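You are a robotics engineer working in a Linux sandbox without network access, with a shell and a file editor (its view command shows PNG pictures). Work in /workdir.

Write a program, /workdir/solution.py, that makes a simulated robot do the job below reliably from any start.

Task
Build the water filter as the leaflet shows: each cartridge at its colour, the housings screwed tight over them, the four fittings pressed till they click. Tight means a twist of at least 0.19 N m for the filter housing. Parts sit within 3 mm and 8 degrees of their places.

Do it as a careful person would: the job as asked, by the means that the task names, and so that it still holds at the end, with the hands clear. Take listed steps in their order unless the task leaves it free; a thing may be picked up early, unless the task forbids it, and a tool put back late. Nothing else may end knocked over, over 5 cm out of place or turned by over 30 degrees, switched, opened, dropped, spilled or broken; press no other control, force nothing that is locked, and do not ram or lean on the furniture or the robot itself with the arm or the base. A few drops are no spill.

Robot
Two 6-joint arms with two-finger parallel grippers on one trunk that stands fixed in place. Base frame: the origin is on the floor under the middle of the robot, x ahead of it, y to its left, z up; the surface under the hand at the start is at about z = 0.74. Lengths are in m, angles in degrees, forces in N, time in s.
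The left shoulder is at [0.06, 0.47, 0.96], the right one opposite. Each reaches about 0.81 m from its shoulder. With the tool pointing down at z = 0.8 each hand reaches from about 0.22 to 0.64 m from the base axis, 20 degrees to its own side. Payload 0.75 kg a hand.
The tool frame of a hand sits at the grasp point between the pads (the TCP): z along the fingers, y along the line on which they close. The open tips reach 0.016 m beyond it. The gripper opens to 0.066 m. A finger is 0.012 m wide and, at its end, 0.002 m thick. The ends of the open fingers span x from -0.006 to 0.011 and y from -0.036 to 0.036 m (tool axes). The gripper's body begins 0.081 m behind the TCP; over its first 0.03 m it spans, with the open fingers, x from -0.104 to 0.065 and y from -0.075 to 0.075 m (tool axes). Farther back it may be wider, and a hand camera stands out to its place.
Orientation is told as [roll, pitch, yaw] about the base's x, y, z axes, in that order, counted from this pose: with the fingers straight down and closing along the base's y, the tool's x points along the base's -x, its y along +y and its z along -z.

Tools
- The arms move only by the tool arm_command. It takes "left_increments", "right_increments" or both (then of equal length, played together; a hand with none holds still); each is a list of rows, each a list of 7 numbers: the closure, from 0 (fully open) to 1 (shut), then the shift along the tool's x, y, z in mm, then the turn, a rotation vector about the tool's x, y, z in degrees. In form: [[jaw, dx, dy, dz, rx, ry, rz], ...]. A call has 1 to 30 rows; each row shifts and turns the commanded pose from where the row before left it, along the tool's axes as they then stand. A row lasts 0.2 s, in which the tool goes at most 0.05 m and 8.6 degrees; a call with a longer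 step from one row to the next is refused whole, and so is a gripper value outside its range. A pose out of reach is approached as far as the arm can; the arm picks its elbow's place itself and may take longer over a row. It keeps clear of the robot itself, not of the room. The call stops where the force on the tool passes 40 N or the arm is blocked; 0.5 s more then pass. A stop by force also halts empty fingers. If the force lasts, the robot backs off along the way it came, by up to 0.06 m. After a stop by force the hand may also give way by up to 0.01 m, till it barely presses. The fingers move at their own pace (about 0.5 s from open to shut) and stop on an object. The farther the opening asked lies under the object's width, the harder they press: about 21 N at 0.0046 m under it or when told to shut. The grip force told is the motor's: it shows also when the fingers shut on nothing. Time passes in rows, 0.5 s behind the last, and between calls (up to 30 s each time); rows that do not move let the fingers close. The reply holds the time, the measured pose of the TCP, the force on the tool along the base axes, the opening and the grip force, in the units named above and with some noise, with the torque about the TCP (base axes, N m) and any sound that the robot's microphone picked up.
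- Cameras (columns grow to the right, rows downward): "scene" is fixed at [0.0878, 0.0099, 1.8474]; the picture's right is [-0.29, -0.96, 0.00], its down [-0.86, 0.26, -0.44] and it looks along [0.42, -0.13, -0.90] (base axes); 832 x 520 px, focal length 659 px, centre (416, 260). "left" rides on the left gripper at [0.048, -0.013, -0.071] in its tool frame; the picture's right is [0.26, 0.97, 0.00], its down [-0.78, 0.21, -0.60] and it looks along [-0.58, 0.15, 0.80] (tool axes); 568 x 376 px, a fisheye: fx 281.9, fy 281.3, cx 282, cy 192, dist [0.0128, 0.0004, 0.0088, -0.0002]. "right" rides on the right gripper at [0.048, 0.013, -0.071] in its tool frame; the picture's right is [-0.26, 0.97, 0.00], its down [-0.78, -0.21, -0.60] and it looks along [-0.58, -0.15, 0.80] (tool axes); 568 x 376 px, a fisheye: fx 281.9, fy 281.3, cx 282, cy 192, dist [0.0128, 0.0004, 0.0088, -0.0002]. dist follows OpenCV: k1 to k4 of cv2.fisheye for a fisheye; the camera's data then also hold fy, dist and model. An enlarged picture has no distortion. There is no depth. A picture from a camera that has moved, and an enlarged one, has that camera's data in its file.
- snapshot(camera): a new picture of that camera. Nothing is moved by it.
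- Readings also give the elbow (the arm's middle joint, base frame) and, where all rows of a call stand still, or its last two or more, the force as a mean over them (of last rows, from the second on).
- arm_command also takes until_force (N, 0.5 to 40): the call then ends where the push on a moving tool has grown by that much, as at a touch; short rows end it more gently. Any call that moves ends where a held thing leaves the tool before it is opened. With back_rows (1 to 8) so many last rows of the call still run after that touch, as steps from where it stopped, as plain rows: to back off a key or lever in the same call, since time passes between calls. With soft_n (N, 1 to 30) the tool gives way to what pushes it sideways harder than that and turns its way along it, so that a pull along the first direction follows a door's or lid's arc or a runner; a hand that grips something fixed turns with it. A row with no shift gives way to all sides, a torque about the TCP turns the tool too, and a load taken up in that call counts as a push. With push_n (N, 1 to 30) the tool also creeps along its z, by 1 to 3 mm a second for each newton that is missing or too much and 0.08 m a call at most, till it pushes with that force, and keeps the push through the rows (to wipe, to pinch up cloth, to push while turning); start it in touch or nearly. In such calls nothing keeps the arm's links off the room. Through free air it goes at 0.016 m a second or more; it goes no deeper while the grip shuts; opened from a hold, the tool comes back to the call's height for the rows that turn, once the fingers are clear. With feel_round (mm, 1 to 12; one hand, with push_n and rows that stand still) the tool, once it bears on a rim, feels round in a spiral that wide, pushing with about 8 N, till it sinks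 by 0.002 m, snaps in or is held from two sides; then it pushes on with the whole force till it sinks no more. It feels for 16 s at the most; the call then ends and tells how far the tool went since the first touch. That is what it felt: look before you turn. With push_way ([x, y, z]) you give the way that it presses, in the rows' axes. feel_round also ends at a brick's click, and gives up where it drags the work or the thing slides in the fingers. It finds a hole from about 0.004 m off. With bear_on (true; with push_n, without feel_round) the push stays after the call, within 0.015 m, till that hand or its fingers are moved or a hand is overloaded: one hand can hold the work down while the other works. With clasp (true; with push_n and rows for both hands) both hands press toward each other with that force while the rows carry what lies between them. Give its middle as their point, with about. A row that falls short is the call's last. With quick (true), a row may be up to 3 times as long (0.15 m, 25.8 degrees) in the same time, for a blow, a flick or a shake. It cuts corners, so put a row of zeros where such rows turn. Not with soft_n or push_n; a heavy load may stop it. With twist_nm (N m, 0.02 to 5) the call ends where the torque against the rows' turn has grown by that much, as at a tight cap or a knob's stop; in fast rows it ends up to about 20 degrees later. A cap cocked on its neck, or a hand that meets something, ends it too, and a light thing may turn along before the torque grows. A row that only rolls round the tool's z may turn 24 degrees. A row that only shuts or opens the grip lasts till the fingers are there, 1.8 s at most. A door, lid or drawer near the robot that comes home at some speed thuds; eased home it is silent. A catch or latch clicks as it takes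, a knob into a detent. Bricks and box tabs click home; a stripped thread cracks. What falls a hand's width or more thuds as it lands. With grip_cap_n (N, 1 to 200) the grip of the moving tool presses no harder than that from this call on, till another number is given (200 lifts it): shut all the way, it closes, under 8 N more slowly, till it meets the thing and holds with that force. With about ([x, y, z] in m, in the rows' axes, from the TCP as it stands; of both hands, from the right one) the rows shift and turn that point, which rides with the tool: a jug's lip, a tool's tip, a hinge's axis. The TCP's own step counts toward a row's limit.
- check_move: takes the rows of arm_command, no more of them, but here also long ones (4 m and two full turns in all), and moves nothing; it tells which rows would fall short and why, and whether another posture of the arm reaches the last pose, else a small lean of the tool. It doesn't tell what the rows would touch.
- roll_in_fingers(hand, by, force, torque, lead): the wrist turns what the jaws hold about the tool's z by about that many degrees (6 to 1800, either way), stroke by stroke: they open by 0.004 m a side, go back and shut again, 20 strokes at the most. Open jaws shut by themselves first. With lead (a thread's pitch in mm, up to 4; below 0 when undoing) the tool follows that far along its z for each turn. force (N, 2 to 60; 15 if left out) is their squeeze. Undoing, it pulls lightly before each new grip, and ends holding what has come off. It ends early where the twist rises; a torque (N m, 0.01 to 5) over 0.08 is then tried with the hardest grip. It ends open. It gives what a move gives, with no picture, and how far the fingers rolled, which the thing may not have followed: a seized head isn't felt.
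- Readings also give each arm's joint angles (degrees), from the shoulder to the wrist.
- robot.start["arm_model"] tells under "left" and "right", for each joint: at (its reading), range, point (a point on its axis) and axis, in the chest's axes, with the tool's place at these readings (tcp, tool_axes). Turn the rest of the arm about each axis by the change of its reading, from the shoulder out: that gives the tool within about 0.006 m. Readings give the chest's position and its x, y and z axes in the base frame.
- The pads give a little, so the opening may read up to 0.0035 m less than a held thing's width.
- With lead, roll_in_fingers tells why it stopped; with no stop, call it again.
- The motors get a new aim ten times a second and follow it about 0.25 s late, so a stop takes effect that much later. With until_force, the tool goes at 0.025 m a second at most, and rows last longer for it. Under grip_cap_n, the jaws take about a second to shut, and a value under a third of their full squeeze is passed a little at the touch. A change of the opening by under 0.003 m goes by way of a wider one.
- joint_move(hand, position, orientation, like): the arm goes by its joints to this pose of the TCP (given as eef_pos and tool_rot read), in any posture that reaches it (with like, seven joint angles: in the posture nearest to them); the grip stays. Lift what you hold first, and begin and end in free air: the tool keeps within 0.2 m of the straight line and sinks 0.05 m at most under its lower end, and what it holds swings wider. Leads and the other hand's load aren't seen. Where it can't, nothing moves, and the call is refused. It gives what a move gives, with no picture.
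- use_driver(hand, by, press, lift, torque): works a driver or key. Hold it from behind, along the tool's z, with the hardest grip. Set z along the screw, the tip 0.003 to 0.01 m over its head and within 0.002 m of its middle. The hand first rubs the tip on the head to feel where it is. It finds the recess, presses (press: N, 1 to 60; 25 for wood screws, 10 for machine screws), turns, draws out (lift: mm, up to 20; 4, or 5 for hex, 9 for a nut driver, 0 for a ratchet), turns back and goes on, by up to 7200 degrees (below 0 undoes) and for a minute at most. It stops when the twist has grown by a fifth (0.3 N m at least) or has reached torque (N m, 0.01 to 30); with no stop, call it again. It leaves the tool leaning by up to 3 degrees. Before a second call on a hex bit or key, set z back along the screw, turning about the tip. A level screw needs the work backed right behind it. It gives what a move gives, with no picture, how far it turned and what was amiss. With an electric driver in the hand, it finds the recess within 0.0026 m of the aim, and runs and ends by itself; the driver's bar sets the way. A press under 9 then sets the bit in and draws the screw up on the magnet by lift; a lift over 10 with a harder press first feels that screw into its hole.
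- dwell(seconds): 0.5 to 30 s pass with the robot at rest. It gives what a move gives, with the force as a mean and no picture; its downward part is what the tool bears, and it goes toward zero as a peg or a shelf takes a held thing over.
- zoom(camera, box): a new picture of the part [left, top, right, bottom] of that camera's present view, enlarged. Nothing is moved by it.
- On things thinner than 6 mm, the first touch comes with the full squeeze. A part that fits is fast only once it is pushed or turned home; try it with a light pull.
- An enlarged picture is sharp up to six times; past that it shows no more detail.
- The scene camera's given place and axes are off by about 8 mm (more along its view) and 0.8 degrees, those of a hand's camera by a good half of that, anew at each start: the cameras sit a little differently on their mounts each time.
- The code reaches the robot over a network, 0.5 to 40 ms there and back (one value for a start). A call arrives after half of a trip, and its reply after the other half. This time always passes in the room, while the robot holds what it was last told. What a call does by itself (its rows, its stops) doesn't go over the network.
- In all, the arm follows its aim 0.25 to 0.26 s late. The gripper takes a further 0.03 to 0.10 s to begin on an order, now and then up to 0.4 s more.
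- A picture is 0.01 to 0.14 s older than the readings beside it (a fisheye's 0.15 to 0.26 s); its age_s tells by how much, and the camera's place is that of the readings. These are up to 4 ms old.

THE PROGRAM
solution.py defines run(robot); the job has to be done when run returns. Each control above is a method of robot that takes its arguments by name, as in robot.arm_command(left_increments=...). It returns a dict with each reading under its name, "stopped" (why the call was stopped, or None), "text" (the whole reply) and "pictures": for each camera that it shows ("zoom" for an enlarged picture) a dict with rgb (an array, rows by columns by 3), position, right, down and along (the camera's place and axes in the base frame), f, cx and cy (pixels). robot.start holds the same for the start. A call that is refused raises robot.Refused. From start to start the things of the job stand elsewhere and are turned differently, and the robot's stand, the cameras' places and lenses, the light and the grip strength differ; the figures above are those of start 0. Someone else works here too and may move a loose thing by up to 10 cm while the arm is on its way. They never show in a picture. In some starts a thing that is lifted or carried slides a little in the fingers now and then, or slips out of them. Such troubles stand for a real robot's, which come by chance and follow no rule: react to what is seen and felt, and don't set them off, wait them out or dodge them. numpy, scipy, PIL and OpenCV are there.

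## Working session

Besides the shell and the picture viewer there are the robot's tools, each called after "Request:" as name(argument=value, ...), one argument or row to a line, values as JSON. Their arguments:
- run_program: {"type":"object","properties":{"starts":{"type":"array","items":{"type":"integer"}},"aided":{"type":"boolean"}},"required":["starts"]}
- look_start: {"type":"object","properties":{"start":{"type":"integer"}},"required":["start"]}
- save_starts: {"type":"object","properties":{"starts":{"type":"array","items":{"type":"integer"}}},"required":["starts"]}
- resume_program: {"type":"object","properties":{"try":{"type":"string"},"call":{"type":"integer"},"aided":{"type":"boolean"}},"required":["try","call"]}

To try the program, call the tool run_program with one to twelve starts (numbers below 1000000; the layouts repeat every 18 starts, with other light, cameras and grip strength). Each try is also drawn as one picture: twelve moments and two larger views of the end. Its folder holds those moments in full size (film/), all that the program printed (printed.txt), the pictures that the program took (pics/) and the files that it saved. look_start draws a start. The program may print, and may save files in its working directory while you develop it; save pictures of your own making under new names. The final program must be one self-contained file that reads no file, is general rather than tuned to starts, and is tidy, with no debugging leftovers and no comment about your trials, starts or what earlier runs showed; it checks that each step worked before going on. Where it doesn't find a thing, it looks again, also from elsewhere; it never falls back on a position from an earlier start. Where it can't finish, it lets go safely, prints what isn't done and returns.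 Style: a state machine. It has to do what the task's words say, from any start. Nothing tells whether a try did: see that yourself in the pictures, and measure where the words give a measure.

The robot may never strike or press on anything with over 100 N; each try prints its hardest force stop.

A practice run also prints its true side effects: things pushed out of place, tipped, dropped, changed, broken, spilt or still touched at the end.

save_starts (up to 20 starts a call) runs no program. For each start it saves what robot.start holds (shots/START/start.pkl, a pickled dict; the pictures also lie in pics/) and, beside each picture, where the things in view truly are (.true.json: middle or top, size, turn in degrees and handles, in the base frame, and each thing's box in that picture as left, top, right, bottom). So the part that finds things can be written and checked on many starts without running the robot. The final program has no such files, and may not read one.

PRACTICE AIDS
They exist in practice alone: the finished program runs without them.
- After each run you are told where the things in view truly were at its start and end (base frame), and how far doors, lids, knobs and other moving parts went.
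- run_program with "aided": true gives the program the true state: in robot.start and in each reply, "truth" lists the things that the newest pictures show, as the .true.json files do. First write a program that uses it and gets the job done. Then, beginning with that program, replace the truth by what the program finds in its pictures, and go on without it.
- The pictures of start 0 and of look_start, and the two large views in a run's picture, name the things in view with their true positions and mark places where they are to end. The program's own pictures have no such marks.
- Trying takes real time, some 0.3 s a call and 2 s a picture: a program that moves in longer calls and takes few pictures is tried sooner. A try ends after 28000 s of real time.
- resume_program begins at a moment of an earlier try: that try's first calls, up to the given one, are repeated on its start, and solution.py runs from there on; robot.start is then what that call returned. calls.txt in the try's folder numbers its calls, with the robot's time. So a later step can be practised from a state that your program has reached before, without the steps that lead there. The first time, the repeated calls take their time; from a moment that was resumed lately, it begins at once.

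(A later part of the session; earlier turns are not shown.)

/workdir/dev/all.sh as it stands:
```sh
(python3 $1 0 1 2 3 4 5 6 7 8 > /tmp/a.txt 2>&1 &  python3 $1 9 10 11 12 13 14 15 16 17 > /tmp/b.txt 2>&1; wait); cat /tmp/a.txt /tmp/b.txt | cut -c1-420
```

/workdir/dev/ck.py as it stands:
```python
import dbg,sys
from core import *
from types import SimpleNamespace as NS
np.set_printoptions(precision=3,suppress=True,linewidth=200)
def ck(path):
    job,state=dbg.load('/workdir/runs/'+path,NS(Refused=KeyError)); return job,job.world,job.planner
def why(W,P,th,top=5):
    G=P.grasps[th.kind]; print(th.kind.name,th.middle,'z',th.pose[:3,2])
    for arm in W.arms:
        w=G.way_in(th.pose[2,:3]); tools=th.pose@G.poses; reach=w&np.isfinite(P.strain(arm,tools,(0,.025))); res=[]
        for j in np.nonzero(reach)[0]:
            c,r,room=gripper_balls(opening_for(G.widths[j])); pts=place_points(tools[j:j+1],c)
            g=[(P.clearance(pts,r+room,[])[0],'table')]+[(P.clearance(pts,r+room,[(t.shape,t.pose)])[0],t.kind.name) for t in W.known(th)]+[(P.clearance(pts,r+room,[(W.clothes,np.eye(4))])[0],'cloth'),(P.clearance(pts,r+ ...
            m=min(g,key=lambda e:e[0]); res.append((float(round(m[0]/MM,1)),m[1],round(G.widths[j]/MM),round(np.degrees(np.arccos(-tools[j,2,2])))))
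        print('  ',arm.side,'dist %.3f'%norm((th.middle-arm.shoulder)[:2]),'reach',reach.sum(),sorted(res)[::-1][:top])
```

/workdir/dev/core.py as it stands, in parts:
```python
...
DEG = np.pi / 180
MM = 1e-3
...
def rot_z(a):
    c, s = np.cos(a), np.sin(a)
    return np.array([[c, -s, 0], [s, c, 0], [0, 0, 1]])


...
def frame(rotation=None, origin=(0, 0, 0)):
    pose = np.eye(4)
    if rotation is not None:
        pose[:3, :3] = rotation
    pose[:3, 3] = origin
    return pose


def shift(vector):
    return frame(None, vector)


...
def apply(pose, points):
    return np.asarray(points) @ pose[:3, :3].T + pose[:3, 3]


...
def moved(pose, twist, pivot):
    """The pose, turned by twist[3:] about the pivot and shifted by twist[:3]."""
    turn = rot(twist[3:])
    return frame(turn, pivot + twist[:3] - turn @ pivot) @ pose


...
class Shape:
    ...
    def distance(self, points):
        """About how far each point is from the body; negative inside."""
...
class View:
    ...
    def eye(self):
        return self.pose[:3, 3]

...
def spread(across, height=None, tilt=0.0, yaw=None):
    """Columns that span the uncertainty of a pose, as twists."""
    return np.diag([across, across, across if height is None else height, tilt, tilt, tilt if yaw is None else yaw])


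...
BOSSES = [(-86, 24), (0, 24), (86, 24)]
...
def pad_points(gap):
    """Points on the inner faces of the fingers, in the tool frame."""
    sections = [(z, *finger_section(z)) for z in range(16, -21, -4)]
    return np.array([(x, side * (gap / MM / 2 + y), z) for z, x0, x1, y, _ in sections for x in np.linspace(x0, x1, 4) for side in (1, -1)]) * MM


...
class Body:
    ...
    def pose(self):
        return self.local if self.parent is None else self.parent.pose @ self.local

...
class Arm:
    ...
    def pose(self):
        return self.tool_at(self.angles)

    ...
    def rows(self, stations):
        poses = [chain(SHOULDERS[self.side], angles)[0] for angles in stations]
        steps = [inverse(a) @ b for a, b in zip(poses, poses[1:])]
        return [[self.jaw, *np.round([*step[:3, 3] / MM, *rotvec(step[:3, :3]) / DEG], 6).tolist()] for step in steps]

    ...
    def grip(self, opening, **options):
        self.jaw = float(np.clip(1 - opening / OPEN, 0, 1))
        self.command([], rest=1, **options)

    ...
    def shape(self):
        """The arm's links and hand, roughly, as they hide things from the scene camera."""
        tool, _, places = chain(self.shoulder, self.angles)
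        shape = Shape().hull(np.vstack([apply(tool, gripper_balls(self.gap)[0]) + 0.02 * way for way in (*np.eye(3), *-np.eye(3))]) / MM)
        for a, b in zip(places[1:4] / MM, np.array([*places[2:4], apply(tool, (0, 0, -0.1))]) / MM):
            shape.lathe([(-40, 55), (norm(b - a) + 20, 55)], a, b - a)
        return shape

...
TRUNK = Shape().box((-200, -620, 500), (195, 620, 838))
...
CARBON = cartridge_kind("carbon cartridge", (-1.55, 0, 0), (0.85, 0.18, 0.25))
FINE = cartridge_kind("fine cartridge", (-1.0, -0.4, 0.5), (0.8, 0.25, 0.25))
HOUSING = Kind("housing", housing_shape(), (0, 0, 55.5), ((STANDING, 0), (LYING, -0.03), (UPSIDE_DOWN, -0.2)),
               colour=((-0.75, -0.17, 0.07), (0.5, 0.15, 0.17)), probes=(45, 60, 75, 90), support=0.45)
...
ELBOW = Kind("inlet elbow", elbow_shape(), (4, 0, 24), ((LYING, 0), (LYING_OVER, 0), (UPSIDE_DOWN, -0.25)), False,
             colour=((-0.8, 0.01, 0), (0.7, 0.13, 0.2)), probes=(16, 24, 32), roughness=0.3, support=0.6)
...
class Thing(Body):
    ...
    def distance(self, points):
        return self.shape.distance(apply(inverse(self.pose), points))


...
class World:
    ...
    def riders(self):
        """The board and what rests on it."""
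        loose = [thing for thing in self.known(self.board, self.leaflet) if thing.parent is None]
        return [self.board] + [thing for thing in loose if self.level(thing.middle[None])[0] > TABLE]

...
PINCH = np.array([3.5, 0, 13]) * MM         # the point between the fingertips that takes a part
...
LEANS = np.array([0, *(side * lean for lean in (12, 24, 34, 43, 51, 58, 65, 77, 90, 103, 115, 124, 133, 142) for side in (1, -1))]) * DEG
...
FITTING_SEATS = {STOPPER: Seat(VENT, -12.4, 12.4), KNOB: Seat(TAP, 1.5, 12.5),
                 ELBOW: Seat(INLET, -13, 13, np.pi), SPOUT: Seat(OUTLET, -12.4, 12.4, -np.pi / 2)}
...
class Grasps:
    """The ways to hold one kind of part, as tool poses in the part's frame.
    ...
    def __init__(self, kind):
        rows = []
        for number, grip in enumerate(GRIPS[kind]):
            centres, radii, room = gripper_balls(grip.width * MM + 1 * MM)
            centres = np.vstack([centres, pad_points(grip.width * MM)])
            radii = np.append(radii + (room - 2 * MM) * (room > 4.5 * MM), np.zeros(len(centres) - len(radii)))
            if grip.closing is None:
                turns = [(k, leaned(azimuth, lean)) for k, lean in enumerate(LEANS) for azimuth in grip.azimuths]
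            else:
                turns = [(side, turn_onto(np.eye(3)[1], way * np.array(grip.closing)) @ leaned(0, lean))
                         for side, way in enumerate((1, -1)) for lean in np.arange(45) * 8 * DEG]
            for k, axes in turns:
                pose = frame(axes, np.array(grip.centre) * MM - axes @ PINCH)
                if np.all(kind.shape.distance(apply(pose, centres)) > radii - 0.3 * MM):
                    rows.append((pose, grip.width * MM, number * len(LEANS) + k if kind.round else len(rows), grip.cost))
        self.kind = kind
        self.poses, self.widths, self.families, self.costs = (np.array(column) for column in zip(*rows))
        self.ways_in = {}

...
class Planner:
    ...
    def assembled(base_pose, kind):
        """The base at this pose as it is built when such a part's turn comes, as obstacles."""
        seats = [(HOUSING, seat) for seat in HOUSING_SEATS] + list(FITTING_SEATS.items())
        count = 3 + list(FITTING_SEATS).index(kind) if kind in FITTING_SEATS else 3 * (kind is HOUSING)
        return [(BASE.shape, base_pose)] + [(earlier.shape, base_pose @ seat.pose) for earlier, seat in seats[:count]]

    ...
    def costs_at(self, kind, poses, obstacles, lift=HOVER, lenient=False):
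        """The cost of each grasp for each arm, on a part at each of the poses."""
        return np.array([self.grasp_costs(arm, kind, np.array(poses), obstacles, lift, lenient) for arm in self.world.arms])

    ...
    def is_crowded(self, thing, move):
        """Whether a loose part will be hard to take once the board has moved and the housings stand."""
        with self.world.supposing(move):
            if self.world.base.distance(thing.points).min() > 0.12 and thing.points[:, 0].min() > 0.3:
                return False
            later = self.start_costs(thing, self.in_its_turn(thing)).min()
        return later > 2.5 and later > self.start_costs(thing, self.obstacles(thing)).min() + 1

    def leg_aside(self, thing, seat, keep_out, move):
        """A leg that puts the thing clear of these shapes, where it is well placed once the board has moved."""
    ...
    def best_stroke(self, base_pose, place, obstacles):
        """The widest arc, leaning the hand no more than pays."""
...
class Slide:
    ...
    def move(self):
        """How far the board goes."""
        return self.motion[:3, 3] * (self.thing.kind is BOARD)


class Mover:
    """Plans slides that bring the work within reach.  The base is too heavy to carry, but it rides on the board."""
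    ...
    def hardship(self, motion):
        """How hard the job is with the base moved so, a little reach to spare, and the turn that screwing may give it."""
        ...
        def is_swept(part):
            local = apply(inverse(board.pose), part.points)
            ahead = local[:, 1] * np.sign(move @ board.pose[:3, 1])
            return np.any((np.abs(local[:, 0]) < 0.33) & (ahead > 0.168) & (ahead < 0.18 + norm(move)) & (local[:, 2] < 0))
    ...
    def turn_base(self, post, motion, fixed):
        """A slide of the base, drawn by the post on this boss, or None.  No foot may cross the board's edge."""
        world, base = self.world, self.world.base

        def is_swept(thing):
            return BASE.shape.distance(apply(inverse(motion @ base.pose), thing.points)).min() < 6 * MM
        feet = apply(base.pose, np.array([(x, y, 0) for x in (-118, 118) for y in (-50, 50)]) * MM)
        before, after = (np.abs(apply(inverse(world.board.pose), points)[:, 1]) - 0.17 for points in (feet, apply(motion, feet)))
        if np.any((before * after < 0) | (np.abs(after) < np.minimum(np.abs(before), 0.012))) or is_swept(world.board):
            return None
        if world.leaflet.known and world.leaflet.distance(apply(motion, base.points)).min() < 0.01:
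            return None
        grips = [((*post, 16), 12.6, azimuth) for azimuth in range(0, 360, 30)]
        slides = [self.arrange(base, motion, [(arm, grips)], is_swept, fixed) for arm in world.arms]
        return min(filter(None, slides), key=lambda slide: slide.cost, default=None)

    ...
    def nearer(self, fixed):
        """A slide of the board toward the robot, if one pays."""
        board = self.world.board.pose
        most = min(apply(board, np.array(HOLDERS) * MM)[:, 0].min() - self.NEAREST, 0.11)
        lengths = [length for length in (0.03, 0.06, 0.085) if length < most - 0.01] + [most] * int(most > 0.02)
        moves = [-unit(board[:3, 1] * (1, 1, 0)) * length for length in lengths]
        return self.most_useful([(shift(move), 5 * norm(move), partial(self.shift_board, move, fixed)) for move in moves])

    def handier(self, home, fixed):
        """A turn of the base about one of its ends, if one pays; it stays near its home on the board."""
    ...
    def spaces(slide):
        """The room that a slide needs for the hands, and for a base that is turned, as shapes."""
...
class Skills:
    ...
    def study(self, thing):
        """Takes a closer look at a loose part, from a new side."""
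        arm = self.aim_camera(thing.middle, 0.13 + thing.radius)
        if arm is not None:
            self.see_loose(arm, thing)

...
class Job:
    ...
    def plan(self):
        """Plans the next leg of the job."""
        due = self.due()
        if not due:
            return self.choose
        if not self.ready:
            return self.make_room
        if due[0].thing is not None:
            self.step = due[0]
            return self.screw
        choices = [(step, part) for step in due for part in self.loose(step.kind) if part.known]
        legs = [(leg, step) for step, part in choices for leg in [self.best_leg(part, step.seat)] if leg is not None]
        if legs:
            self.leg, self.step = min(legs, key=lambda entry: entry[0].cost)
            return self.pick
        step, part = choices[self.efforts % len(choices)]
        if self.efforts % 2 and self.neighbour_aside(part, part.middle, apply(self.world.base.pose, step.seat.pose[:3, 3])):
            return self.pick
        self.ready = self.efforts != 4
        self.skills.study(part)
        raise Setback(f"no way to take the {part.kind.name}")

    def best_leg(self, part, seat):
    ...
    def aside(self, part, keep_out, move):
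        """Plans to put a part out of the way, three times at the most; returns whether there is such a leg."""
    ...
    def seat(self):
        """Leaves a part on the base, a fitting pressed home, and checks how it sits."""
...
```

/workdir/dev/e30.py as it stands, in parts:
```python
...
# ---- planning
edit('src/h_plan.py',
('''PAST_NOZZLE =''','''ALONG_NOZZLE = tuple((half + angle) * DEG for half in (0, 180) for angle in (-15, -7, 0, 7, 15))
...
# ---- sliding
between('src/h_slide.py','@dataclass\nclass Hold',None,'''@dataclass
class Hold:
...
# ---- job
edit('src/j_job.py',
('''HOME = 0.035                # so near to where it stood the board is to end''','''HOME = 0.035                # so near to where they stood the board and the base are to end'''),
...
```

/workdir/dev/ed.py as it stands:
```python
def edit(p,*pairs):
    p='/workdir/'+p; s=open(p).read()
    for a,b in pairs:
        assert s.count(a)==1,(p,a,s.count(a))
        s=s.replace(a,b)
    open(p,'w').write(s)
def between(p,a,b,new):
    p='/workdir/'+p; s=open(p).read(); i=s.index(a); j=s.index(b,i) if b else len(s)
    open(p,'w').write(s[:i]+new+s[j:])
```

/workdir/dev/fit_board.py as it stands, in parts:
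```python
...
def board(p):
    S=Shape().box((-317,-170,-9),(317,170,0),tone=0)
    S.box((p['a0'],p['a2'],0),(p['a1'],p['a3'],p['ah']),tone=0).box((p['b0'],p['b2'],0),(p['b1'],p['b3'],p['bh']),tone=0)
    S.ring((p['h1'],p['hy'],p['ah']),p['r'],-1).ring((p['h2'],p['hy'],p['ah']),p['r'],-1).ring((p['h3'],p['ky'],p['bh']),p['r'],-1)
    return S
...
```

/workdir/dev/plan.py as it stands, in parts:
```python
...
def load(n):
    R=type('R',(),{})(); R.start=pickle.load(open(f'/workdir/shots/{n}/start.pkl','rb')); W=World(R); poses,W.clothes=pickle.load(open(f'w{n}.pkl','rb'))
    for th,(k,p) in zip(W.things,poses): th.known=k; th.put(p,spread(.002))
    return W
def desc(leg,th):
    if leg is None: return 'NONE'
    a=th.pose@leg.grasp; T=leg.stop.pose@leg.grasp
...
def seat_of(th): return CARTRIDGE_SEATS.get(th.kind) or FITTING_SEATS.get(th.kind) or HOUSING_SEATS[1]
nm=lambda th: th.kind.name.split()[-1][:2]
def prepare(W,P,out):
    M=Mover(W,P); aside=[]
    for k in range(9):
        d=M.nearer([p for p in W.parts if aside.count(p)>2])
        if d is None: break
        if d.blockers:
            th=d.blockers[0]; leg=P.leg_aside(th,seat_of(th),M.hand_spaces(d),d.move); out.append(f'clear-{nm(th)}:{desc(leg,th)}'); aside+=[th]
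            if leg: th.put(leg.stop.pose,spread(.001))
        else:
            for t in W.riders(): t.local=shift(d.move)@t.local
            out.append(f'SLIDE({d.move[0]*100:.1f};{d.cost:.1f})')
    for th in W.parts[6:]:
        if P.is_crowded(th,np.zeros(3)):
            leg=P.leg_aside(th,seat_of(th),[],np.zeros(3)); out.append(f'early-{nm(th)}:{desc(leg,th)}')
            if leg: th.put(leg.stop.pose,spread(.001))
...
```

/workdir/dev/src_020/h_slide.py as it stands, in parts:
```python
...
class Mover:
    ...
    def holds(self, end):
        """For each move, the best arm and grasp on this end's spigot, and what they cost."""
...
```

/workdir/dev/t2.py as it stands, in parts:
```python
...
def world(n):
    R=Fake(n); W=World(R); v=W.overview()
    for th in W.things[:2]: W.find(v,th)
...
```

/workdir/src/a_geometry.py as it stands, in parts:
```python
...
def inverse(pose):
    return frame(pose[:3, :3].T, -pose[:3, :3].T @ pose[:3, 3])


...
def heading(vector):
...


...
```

```bash
cd /workdir/dev; python3 - <<'E'
from ed import *
between('dev/plan.py','    M=Mover(W,P); aside=[]','    for th in W.parts[6:]:\n        if P.is_c','''    M=Mover(W,P); aside=[]; home=inverse(W.board.pose)@W.base.pose; sw=False
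    for k in range(12):
        fixed=[p for p in W.parts if aside.count(p)>2]
        d=M.nearer(fixed) or (None if sw else M.handier(home,fixed))
        if d is None: break
        if d.blockers:
            th=d.blockers[0]; leg=P.leg_aside(th,seat_of(th),M.spaces(d),d.move); out.append(f'clear-{nm(th)}:{desc(leg,th)}'); aside+=[th]
            if leg: th.put(leg.stop.pose,spread(.001))
        else:
            h=M.hardship(np.eye(4))
            for t in W.riders() if d.thing is W.board else [W.base]: t.local=d.motion@t.local
            sw|=d.thing is W.base
            out.append(f'{"SLIDE" if d.thing is W.board else "SWING"}({d.move[0]*100:.1f},{heading(d.motion[:,0])/DEG:.0f};{d.cost:.1f};{h:.0f}>{M.hardship(np.eye(4)):.0f})')
    out.append(f'H{M.hardship(np.eye(4)):.1f}')
''')
E
nproc; time sh all.sh plan.py
```

```text
2
0 20s H1.8 3s ca:l34>34(0.2) ca:l33>34(0.2) ca:r13>12(0.0) ho:r24>24(0.1) [r22/160] ho:r0>0(0.0) [r0/320] ho:r34>34(0.2) [r0/320] st:r12>12(0.2) kn:r12>12(0.1) el:l35>56h(3.5),r24>24 sp:r14>16t(5.8),r53>43h,r34>34
1 12s H1.0 1s ca:l50>51t(3.1),r24>24 ca:l51>51(0.7) ca:r23>24(0.1) ho:r12>12(0.0) [r0/320] ho:r0>0(0.0) [r0/320] ho:r52>52t(5.6),r32>58 [r0/315] st:l33>34(0.5) kn:r24>24(0.2) el:l29>30t(9.4),l6>6t,l26>64h,l34>34 sp:NONE
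2 61s clear-st:r0>0h clear-kn:r0>0t clear-el:l26>22t SLIDE(-8.5,0;2.7;16>2) H1.8 35s ca:r34>34(0.2) ca:r34>34(0.2) ca:r13>12(0.0) ho:r24>24(0.1) [r22/155] ho:r12>12(0.0) [r0/315] ho:r0>1(0.0) [r0/320] st:r12>13(0.1) kn:r12>13(0.1) el:r42>48h(4.1),r34>34 sp:r4>7t(5.3),r53>43h,r34>34
3 49s clear-ho:r0>0t clear-st:l12>12h clear-el:r8>24t SLIDE(-11.0,0;3.8;63>17) H17.0 36s ca:l51>51(0.6) ca:l24>24(0.1) ca:l11>12(0.0) ho:NONE [r38/85] ho:r34>34(0.2) [r38/120] ho:r24>24(0.0) [l0/315] st:r24>24(0.0) kn:r12>12(0.1) el:r42>48h(3.1),r34>34 sp:r41>58h(5.4),r34>34
4 27s H1.0 1s ca:r34>34(0.2) ca:r43>43(0.5) ca:r12>12(0.0) ho:r0>0(0.0) [r0/315] ho:r12>12(0.0) [r0/320] ho:r21>13t(3.6),r25>65 [r0/320] st:r24>24(0.0) kn:r17>43(0.2) el:r27>64h(4.8),r8>8 sp:r20>19t(6.6),l53>43h,r34>34
5 18s H33.5 8s ca:l42>43(0.6) ca:l51>51(0.6) ca:l14>12t(2.2),r34>34 ho:r34>34(0.2) [r38/125] ho:r24>24(0.0) [r0/315] ho:r34>34(0.2) [r0/320] st:l43>43(0.5) kn:r34>34t(3.1),l24>24 el:NONE sp:r39>58h(4.8),r43>43
6 50s clear-el:r20>12h SLIDE(-3.0,0;2.7;42>34) SWING(-0.0,18;2.1;34>21) H20.6 30s ca:r51>51(0.7) ca:r34>33(0.2) ca:r24>23(0.0) ho:r34>33(0.2) [r38/105] ho:r12>11(0.0) [r0/315] ho:r25>25t(3.7),r32>58 [r0/320] st:l43>43(0.7) kn:r12>12(0.1) el:r0>0h(3.6),l56>56 sp:r40>58h(3.8),l43>43
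7 51s clear-sp:r18>16t SLIDE(-11.0,0;3.0;52>4) H3.9 23s ca:r34>34(0.1) ca:l33>34(0.3) ca:l23>24(0.1) ho:r34>34(0.2) [r38/115] ho:r24>24(0.1) [r30/145] ho:r12>12(0.0) [r0/320] st:r12>12(0.1) kn:r43>43(0.7) el:l4>2t(5.4),l42>48h,l34>34 sp:l53>43h(5.1),l12>12h,r34>34
8 29s clear-ho:NONE clear-ho:NONE clear-ho:NONE SLIDE(-6.0,0;4.2;9>2) H2.2 19s ca:r43>43(0.4) ca:l51>51(0.5) ca:r24>24(0.0) ho:r24>24(0.1) [r30/130] ho:r12>12(0.0) [r0/320] ho:r0>0(0.0) [r0/320] st:l34>34(0.3) kn:r27>24(0.1) el:r27>64h(4.1),l34>34 sp:r53>43h(3.6),r34>34
9 33s SLIDE(-9.9,0;3.7;94>33) H33.3 15s ca:r34>33(0.2) ca:r43>43(0.3) ca:r26>24(0.0) ho:r34>33(0.2) [r38/120] ho:r12>12(0.0) [r0/320] ho:r0>1(0.0) [r0/315] st:l34>34(0.5) kn:r43>43(1.6) el:NONE sp:r13>19t(5.3),l53>43h,l34>34
10 9s H1.7 1s ca:r51>51(0.8) ca:l58>58(1.4) ca:r24>24(0.0) ho:r24>24(0.1) [r22/155] ho:r12>12(0.0) [r0/320] ho:r13>12(0.0) [r0/320] st:r12>12(0.1) kn:r8>34(0.3) el:l26>64h(3.2),r24>24 sp:r54>43h(4.0),r34>34
11 16s H1.6 1s ca:l43>43t(2.9),r24>24 ca:l51>51(0.5) ca:r35>34(0.2) ho:r12>12(0.0) [r0/320] ho:r0>0(0.0) [r0/315] ho:r43>43t(4.0),r25>65 [r0/320] st:r12>12(0.1) kn:r12>12(0.3) el:r41>48h(4.1),r16>16 sp:r37>51h(3.5),r34>34
12 29s H1.8 1s ca:r43>43(0.5) ca:l43>43(0.5) ca:r24>24(0.0) ho:r24>24(0.1) [r14/165] ho:r0>0(0.0) [r0/320] ho:r12>12(0.0) [r0/320] st:l0>0h(2.1),r24>24 kn:r24>24(1.4) el:l22>18t(5.9),r42>48h,r16>16 sp:r16>16t(5.7),r53>43h,r34>34
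13 27s SLIDE(-8.5,0;2.8;63>32) H31.8 11s ca:l12>13(0.0) ca:l33>35(0.3) ca:r35>34(0.2) ho:r24>24(0.1) [r38/145] ho:r12>12(0.0) [r0/320] ho:r0>1(0.0) [r0/320] st:l24>25(0.2) kn:r0>0t(2.3),l12>12 el:NONE sp:l7>6t(8.8),l53>43h,l34>34
14 24s clear-kn:r0>0t SLIDE(-11.0,0;2.6;26>3) H2.8 13s ca:l57>58(0.9) ca:l43>43(0.4) ca:r26>24(0.0) ho:r34>34(0.2) [l38/125] ho:r24>24(0.0) [r14/155] ho:r12>12(0.0) [r0/320] st:r12>12(0.1) kn:r24>24(0.1) el:r4>2t(6.2),l42>48h,l34>34 sp:r49>43h(3.5),r34>34
15 30s H4.0 1s ca:r34>34(0.2) ca:l43>43(0.4) ca:r13>12(0.0) ho:r34>34(0.2) [r38/115] ho:r24>24(0.1) [r14/175] ho:r0>0(0.0) [r0/320] st:l43>43h(2.8),r24>24 kn:r24>24(0.1) el:r7>6t(5.3),r42>48h,r34>34 sp:l51>51h(6.5),l0>0h,r34>34
16 22s H1.1 1s ca:r24>25(0.0) ca:r34>33(0.2) ca:r1>1(0.0) ho:r0>1(0.0) [r0/320] ho:r0>1(0.0) [r0/320] ho:r0>1(0.0) [r0/320] st:r12>12(0.1) kn:r34>34(0.3) el:l35>40t(7.0),l42>48h,r16>16 sp:r35>58h(4.3),r34>34
17 41s H6.4 11s ca:l23>24t(2.0),r12>12 ca:l43>43(0.5) ca:l33>34(0.2) ho:r43>43(0.6) [l38/95] ho:r34>34(0.2) [r38/110] ho:r37>34t(5.4),r39>51 [r30/155] st:r24>24(0.1) kn:r13>12(0.1) el:l45>48t(11.7),l26>64h,l16>16 sp:r30>58h(6.2),r34>34
real	5m17.715s
user	8m42.714s
sys	0m17.218s
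```

```bash
cd /workdir/dev; cat > t31.py <<'E'
from plan import *
import core
np.set_printoptions(precision=1,suppress=True,linewidth=200)
W=load(5); P=Planner(W); G=P.grasps[ELBOW]
def info(G,j):
    p=G.poses[j]; c=apply(p,PINCH)/MM; z=p[:3,2]; y=p[:3,1]
    return f"z{c[2]:.0f} w{G.widths[j]/MM:.0f} lean{np.degrees(np.arccos(-z[2])):.0f} az{heading(z)/DEG:.0f}"
old=core.pad_points; core.pad_points=lambda g:np.array([[0,.1,0]]); G0=Grasps(ELBOW); core.pad_points=old
import collections
for g in (G0,G): print(collections.Counter((round(apply(p,PINCH)[2]/MM,1),round(w/MM)) for p,w in zip(g.poses,g.widths)))
for n,mv in ((5,0),(5,-.06),(13,-.085),(9,-.099),(6,-.03)):
    W=load(n); P.world=W; M=Mover(W,P)
    for t in W.riders(): t.local=shift((mv,0,0))@t.local
    print(n,mv,'base',W.base.pose[:2,3]/MM,'yaw',round(heading(W.base.pose[:,0])/DEG),'in board',(inverse(W.board.pose)@W.base.pose)[:2,3]/MM)
    for g in (G0,G):
        P.grasps[ELBOW]=g; o=[]
        for a in (-18,-10,-5,0,5,10,18,24):
            motion=moved(np.eye(4),np.eye(6)[5]*a*DEG,apply(W.base.pose,(.086,0,0))); b=motion@W.base.pose
            c=P.costs_at(ELBOW,[b@FITTING_SEATS[ELBOW].pose],P.assembled(b,ELBOW),.04)[:,0]; i,j=np.unravel_index(c.argmin(),c.shape)
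            o.append(f"{a}:{'rl'[i]}{c.min():.1f}"+(f"[{info(g,j)}]" if a in(0,10) and c.min()<9 else ''))
        print('   ',*o)
    for a in (10,18):
        motion=moved(np.eye(4),np.eye(6)[5]*a*DEG,apply(W.base.pose,(.086,0,0)))
        s=M.turn_base(BOSSES[0],motion,[]); print('    ',a,round(M.hardship(motion),1),s and (round(s.cost,1),s.holds[0].arm.side),end='')
        feet = apply(W.base.pose, np.array([(x, y, 0) for x in (-118, 118) for y in (-50, 50)]) * MM)
        print([ (np.abs(apply(inverse(W.board.pose), p)[:, 1]) - 0.17)/MM for p in (feet, apply(motion, feet))])
E
python3 t31.py
```

```text
Counter({(np.float64(30.0), 18): 274, (np.float64(20.5), 18): 260, (np.float64(34.5), 18): 94, (np.float64(30.0), 34): 90, (np.float64(19.5), 39): 90})
Counter({(np.float64(30.0), 18): 240, (np.float64(20.5), 18): 208, (np.float64(30.0), 34): 90, (np.float64(19.5), 39): 90, (np.float64(34.5), 18): 24})
5 0 base [488.8 -69.2] yaw 169 in board [ -2.1 -41.9]
    -18:rinf -10:rinf -5:l1.8 0:l1.7[z34 w18 lean51 az-36] 5:l1.6 10:l1.4[z34 w18 lean43 az-36] 18:l1.0 24:l0.6
    -18:rinf -10:rinf -5:rinf 0:rinf 5:rinf 10:rinf 18:rinf 24:l0.6
     10 34.7 (np.float64(2.2), 'right')[array([ -86.4, -105.7,  -22. ,   -2.7]), array([-91.3, -93.3, -12.7, -10.8])]
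     18 39.8 None[array([ -86.4, -105.7,  -22. ,   -2.7]), array([-99.7, -87.7,  -6. , -18. ])]
5 -0.06 base [428.8 -69.2] yaw 169 in board [ -2.1 -41.9]
    -18:l1.6 -10:l1.5 -5:l1.3 0:l1.1[z34 w18 lean43 az-36] 5:l1.2 10:l1.0[z30 w34 lean48 az-90] 18:l0.3 24:l0.2
    -18:rinf -10:rinf -5:rinf 0:rinf 5:rinf 10:l1.0[z30 w34 lean48 az-90] 18:l0.3 24:l0.2
     10 31.6 (np.float64(2.2), 'right')[array([ -86.4, -105.7,  -22. ,   -2.7]), array([-91.3, -93.3, -12.7, -10.8])]
     18 3.2 None[array([ -86.4, -105.7,  -22. ,   -2.7]), array([-99.7, -87.7,  -6. , -18. ])]
13 -0.085 base [444.3 -45.1] yaw 172 in board [-62.8  50.8]
    -18:l1.2 -10:l1.3 -5:l1.1 0:l1.2[z34 w18 lean43 az-36] 5:l1.4 10:l0.6[z30 w34 lean48 az-90] 18:l0.2 24:l0.2
    -18:rinf -10:rinf -5:rinf 0:rinf 5:rinf 10:l0.6[z30 w34 lean48 az-90] 18:l0.2 24:l0.2
     10 18.8 None[array([   4.2,   -8.6, -110.2,  -97.4]), array([  -3. ,    1.6, -101.2, -105.8])]
     18 5.0 None[array([   4.2,   -8.6, -110.2,  -97.4]), array([ -13.2,    5.2,  -94.8, -113.3])]
9 -0.099 base [486.8 -76.2] yaw 175 in board [-30.8 125.3]
    -18:rinf -10:rinf -5:rinf 0:l1.5[z34 w18 lean51 az-36] 5:l1.5 10:l1.1[z34 w18 lean43 az-36] 18:l0.7 24:l0.3
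    -18:rinf -10:rinf -5:rinf 0:rinf 5:rinf 10:rinf 18:l0.7 24:l0.3
     10 34.9 (np.float64(2.2), 'right')[array([  76.8,   69.1, -158.5, -166.1]), array([  67.7,   77.5, -167.2, -157.4])]
     18 27.9 (np.float64(2.2), 'right')[array([  76.8,   69.1, -158.5, -166.1]), array([  56.1,   79.6, -166.7, -149.8])]
6 -0.03 base [ 499.2 -106. ] yaw -171 in board [-53.8 105.4]
    -18:rinf -10:rinf -5:rinf 0:l1.8[z34 w18 lean58 az-36] 5:l1.5 10:l0.9[z30 w34 lean56 az-90] 18:l0.3 24:l0.2
    -18:rinf -10:rinf -5:rinf 0:rinf 5:rinf 10:l0.9[z30 w34 lean56 az-90] 18:l0.3 24:l0.2
     10 21.7 (np.float64(2.2), 'right')[array([  44.4,   59.6, -151.2, -166.4]), array([  27.5,   59.6, -144. , -163.8])]
     18 9.1 None[array([  44.4,   59.6, -151.2, -166.4]), array([  10. ,   55.1, -139.3, -155.6])]
```

```bash
cd /workdir/dev; python3 - <<'E'
from ed import *
between('src/h_plan.py','            centres = np.vstack([centres, pad_points','            if grip.closing is None:','''            radii, pads = radii + (room - 2 * MM) * (room > 4.5 * MM), pad_points(grip.width * MM)
''')
edit('src/h_plan.py',('''                if np.all(kind.shape.distance(apply(pose, centres)) > radii - 0.3 * MM):
                    rows.append((pose, grip.width * MM, number * len(LEANS) + k if kind.round else len(rows), grip.cost))
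''','''                if np.all(kind.shape.distance(apply(pose, centres)) > radii - 0.3 * MM):
                    askew = max(-kind.shape.distance(apply(pose, pads)).min() / MM - 0.2, 0)        # a pad meets it off the pinch
                    rows.append((pose, grip.width * MM, number * len(LEANS) + k if kind.round else len(rows), grip.cost + askew))
'''))
edit('src/h_slide.py',('''        if np.any((before * after < 0) | (np.abs(after) < np.minimum(np.abs(before), 0.012))) or is_swept(world.board):''',
'''        if np.any((before > 0) & (after < np.minimum(before - 0.005, 0.005))) or is_swept(world.board):'''),
("No foot may cross the board's edge.","No foot can climb the board's edge."))
E
cd ..; python3 build.py; cd dev; cat > t31.py <<'E'
from plan import *
import core,collections
np.set_printoptions(precision=1,suppress=True,linewidth=200)
W=load(5); P=Planner(W)
for k,G in P.grasps.items():
    d=collections.defaultdict(list)
    for p,w,c in zip(G.poses,G.widths,G.costs): d[(float(round(apply(p,PINCH)[2]/MM,1)),round(w/MM))].append(c)
    if k not in(CARBON,FINE): print(k.name,{a:np.percentile(b,[0,50,80,100]).round(1).tolist() for a,b in d.items()})
for n,mv in ((9,-.099),(6,-.03),(3,-.11)):
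    W=load(n); P.world=W; M=Mover(W,P)
    for t in W.riders(): t.local=shift((mv,0,0))@t.local
    for a in (-18,-10,0,10,14,18):
        motion=moved(np.eye(4),np.eye(6)[5]*a*DEG,apply(W.base.pose,(.086*(-1 if n==3 else 1),0,0))); base=shift((.012,0,0))@motion@W.base.pose
        built = P.assembled(base, HOUSING) + [(TRUNK, np.eye(4))]
        st = [P.best_stroke(base, place, built[:k + 1] + built[k + 2:]) for k, place in enumerate(BOSSES)]
        cs=[P.costs_at(kind, [pose @ seat.pose], P.assembled(pose, kind) + built[-1:], 0.04).min() for pose in (base, base @ frame(rot_z(-6 * DEG))) for kind, seat in FITTING_SEATS.items()]
        print(n,a,[s and f'{s.arm.side[0]}{s.lean/DEG:.0f}/{(s.first-s.last)/DEG:.0f}' for s in st],np.array(cs),round(M.hardship(motion),1))
E
python3 t31.py
```

```text
sediment cartridge {(72.0, 39): [0.0, 0.0, 0.0, 0.0], (50.0, 39): [0.4, 0.4, 0.4, 0.4]}
housing {(88.0, 54): [0.0, 0.0, 0.0, 0.0], (62.0, 54): [0.3, 0.3, 0.3, 0.3], (36.0, 54): [0.9, 0.9, 0.9, 0.9]}
vent stopper {(22.5, 16): [0.0, 0.0, 0.0, 0.0]}
tap knob {(12.0, 26): [0.0, 0.0, 0.0, 0.0], (9.5, 19): [1.0, 1.0, 1.0, 1.0]}
inlet elbow {(30.0, 18): [0.0, 0.0, 0.0, 1.2], (34.5, 18): [0.5, 1.0, 1.3, 1.5], (20.5, 18): [0.8, 0.8, 0.8, 2.5], (30.0, 34): [0.1, 0.1, 0.1, 0.1], (19.5, 39): [0.6, 0.6, 0.6, 0.6]}
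spout {(23.0, 25): [0.0, 0.0, 0.0, 0.0], (48.0, 9): [1.0, 1.0, 1.0, 1.9], (70.0, 9): [1.4, 1.4, 1.4, 3.8], (98.2, 9): [2.2, 2.3, 2.3, 2.3], (105.8, 9): [2.4, 2.5, 2.5, 2.5]}
9 -18 ['r22/145', 'r0/320', 'r0/320'] [0.8 0.1 inf 0.2 1.1 0.2 inf 0.2] 33.3
9 -10 ['r30/125', 'r0/320', 'r0/320'] [0.7 0.1 inf 0.1 0.9 0.1 inf 0.2] 33.2
9 0 ['r30/100', 'r14/170', 'r0/320'] [0.2 0.1 2.4 0.1 0.4 0.1 inf 0.1] 20.8
9 10 ['r30/70', 'r30/160', 'r0/320'] [0.1 0.  1.9 0.2 0.2 0.1 2.  0.1] 8.7
9 14 ['r30/55', 'r30/155', 'r0/315'] [0.1 0.  1.8 0.2 0.1 0.  1.9 0.2] 10.6
9 18 ['r30/40', 'r22/140', 'r0/315'] [0.  0.  0.9 0.2 0.1 0.  1.9 0.2] 14.7
6 -18 ['r30/130', 'r0/320', 'r0/320'] [inf 0.2 inf 0.1 inf 0.2 inf 0.1] 61.6
6 -10 ['r30/110', 'r0/320', 'r0/315'] [0.9 0.1 inf 0.1 1.3 0.2 inf 0.1] 34.1
6 0 ['r30/85', 'r0/315', 'r0/315'] [0.5 0.  3.4 0.1 0.7 0.1 inf 0.1] 22.3
6 10 ['r30/65', 'r14/155', 'r0/320'] [0.2 0.  1.3 0.  0.2 0.1 2.3 0.1] 8.9
6 14 ['r30/55', 'r22/160', 'r0/315'] [0.2 0.  0.7 0.1 0.2 0.1 1.4 0. ] 9.0
6 18 ['r30/50', 'r22/155', 'r0/320'] [0.1 0.1 0.4 0.1 0.1 0.  0.8 0.1] 9.1
3 -18 ['l30/165', 'r30/125', 'r30/110'] [0.  0.  0.1 0.2 0.  0.  0.1 0.2] 3.7
3 -10 ['l14/160', 'r30/110', 'r30/85'] [0.  0.  0.1 0.2 0.  0.  0.1 0.2] 5.0
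3 0 ['l14/165', 'r30/90', 'r30/35'] [0.  0.  0.1 0.1 0.  0.  0.1 0.1] 17.0
3 10 ['l0/320', 'l30/95', 'r62/25'] [0.  0.  0.1 0.1 0.  0.  0.1 0.1] 29.5
3 14 ['l0/320', 'l30/100', 'r62/20'] [0.  0.1 0.1 0.2 0.  0.  0.1 0.1] 32.5
3 18 ['l0/320', 'l30/105', 'r62/15'] [0.1 0.1 0.2 0.4 0.  0.  0.1 0.2] 32.6
```

```bash
cd /workdir/dev; (python3 plan.py 3 5 6 > /tmp/a.txt 2>&1 &  python3 plan.py 9 13 17 1 > /tmp/b.txt 2>&1; wait); cat /tmp/a.txt /tmp/b.txt | cut -c1-420; cat > t32.py <<'E'
from plan import *
from ck import why
W=load(1); P=Planner(W); why(W,P,W.parts[-1]); print(W.parts[-1].known)
W=load(3); P.world=W
for h in W.parts[3:6]: print(h.middle,h.known)
E
python3 t32.py
```

```text
3 66s clear-ho:r0>0t clear-st:l12>12h clear-el:r8>24t SLIDE(-11.0,0;3.8;63>17) SWING(0.0,-10;2.2;17>5) H5.0 48s ca:l51>51(0.5) ca:l34>34(0.2) ca:l11>12(0.0) ho:NONE [r38/115] ho:r24>24(0.1) [r38/130] ho:r24>24(0.0) [l0/320] st:r24>24(0.1) kn:r12>12(0.1) el:r42>48h(3.0),r34>34 sp:r41>58h(5.4),r34>34
5 42s SLIDE(-8.5,0;2.7;33>5) H5.0 9s ca:l24>24(0.0) ca:l34>34(0.3) ca:l51>51(0.7) ho:r12>12(0.0) [r0/320] ho:r0>0(0.0) [r0/320] ho:r12>12(0.0) [r0/320] st:l25>24(0.2) kn:r51>51(2.7) el:l30>30t(8.9),l42>48h,l43>43 sp:r21>19t(5.8),l38>58h,l34>34
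6 39s clear-el:l20>12h SLIDE(-3.0,0;2.7;42>22) SWING(-0.0,18;2.1;22>8) H7.9 27s ca:r51>51(0.7) ca:r34>33(0.2) ca:r24>23(0.0) ho:r34>33(0.2) [r38/105] ho:r12>11(0.0) [r0/315] ho:r25>25t(3.7),r39>51 [r0/320] st:l43>43(0.7) kn:r12>12(0.1) el:l56>56(1.5) sp:r40>58h(3.8),l43>43
9 51s SLIDE(-9.9,0;3.7;94>21) SWING(-0.0,10;2.1;21>8) H7.6 15s ca:r34>33(0.2) ca:r43>43(0.3) ca:r26>23(0.0) ho:r34>33(0.2) [r38/120] ho:r12>11(0.0) [r0/320] ho:r0>1(0.0) [r0/320] st:l43>43(0.5) kn:r34>34(0.3) el:r13>14t(8.5),l42>48h,l51>51 sp:r13>19t(5.1),l53>43h,l34>34
13 47s SLIDE(-8.5,0;2.8;63>6) H6.0 11s ca:l12>13(0.0) ca:l33>35(0.3) ca:r35>34(0.2) ho:r24>24(0.1) [r38/145] ho:r12>12(0.0) [r0/320] ho:r0>1(0.0) [r0/320] st:l24>25(0.2) kn:r0>0t(2.3),l12>12 el:l5>2t(8.5),l34>56h,l43>44 sp:l7>6t(8.8),l53>43h,l34>34
17 32s H6.4 8s ca:l23>24t(2.0),r12>12 ca:l43>43(0.5) ca:l33>34(0.2) ho:r43>43(0.6) [l38/95] ho:r34>34(0.2) [r38/110] ho:r37>34t(5.4),r39>51 [r30/155] st:r24>24(0.1) kn:r13>12(0.1) el:l45>48t(11.7),l26>64h,l16>16 sp:r30>58h(6.2),r34>34
1 29s H1.2 early-sp:r5>6t 11s ca:l50>51t(3.1),r24>24 ca:l51>51(0.7) ca:r23>24(0.1) ho:r12>12(0.0) [r0/320] ho:r0>0(0.0) [r0/320] ho:r52>52t(5.5),r25>65 [r0/315] st:l33>34(0.5) kn:r24>24(0.2) el:l29>30t(9.5),l6>6t,l26>64h,r32>32 sp:r53>43h(3.3),r34>34
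[0] spout [ 0.505 -0.178  0.759] z [-0.186  0.98  -0.077]
[0]    right dist 0.532 reach 161 [(0.2, 'filter base', 9, 5), (-2.4, 'filter base', 9, 5), (-4.2, 'filter base', 9, 11), (-5.6, 'filter base', 9, 32), (-5.6, 'filter base', 9, 24)]
[0]    left dist 0.786 reach 0 []
True
[ 0.64  -0.196  0.805] True
[ 0.471 -0.28   0.805] True
[0.    0.    0.056] False
```

```bash
cd /workdir/dev; python3 - <<'E'
from ed import *
edit('src/h_plan.py',("return later > 2.5 and later > self.start_costs","return later > 2.5 and later >= self.start_costs"))
edit('src/j_job.py',('''            self.skills.study(part)
        return self.leg is not None''','''            self.skills.study(part)
            return self.aside(part, keep_out, move)
        return self.leg is not None'''))
E
cd ..; python3 build.py; cp -r src dev/src_023; cat solution.py; python3 -m pyflakes dev/core.py 2>&1 | head
```

```text
import sys; sys.path.insert(0,'/workdir/dev'); import dbg
def run(robot): dbg.main(robot)
python3.13: No module named pyflakes
```

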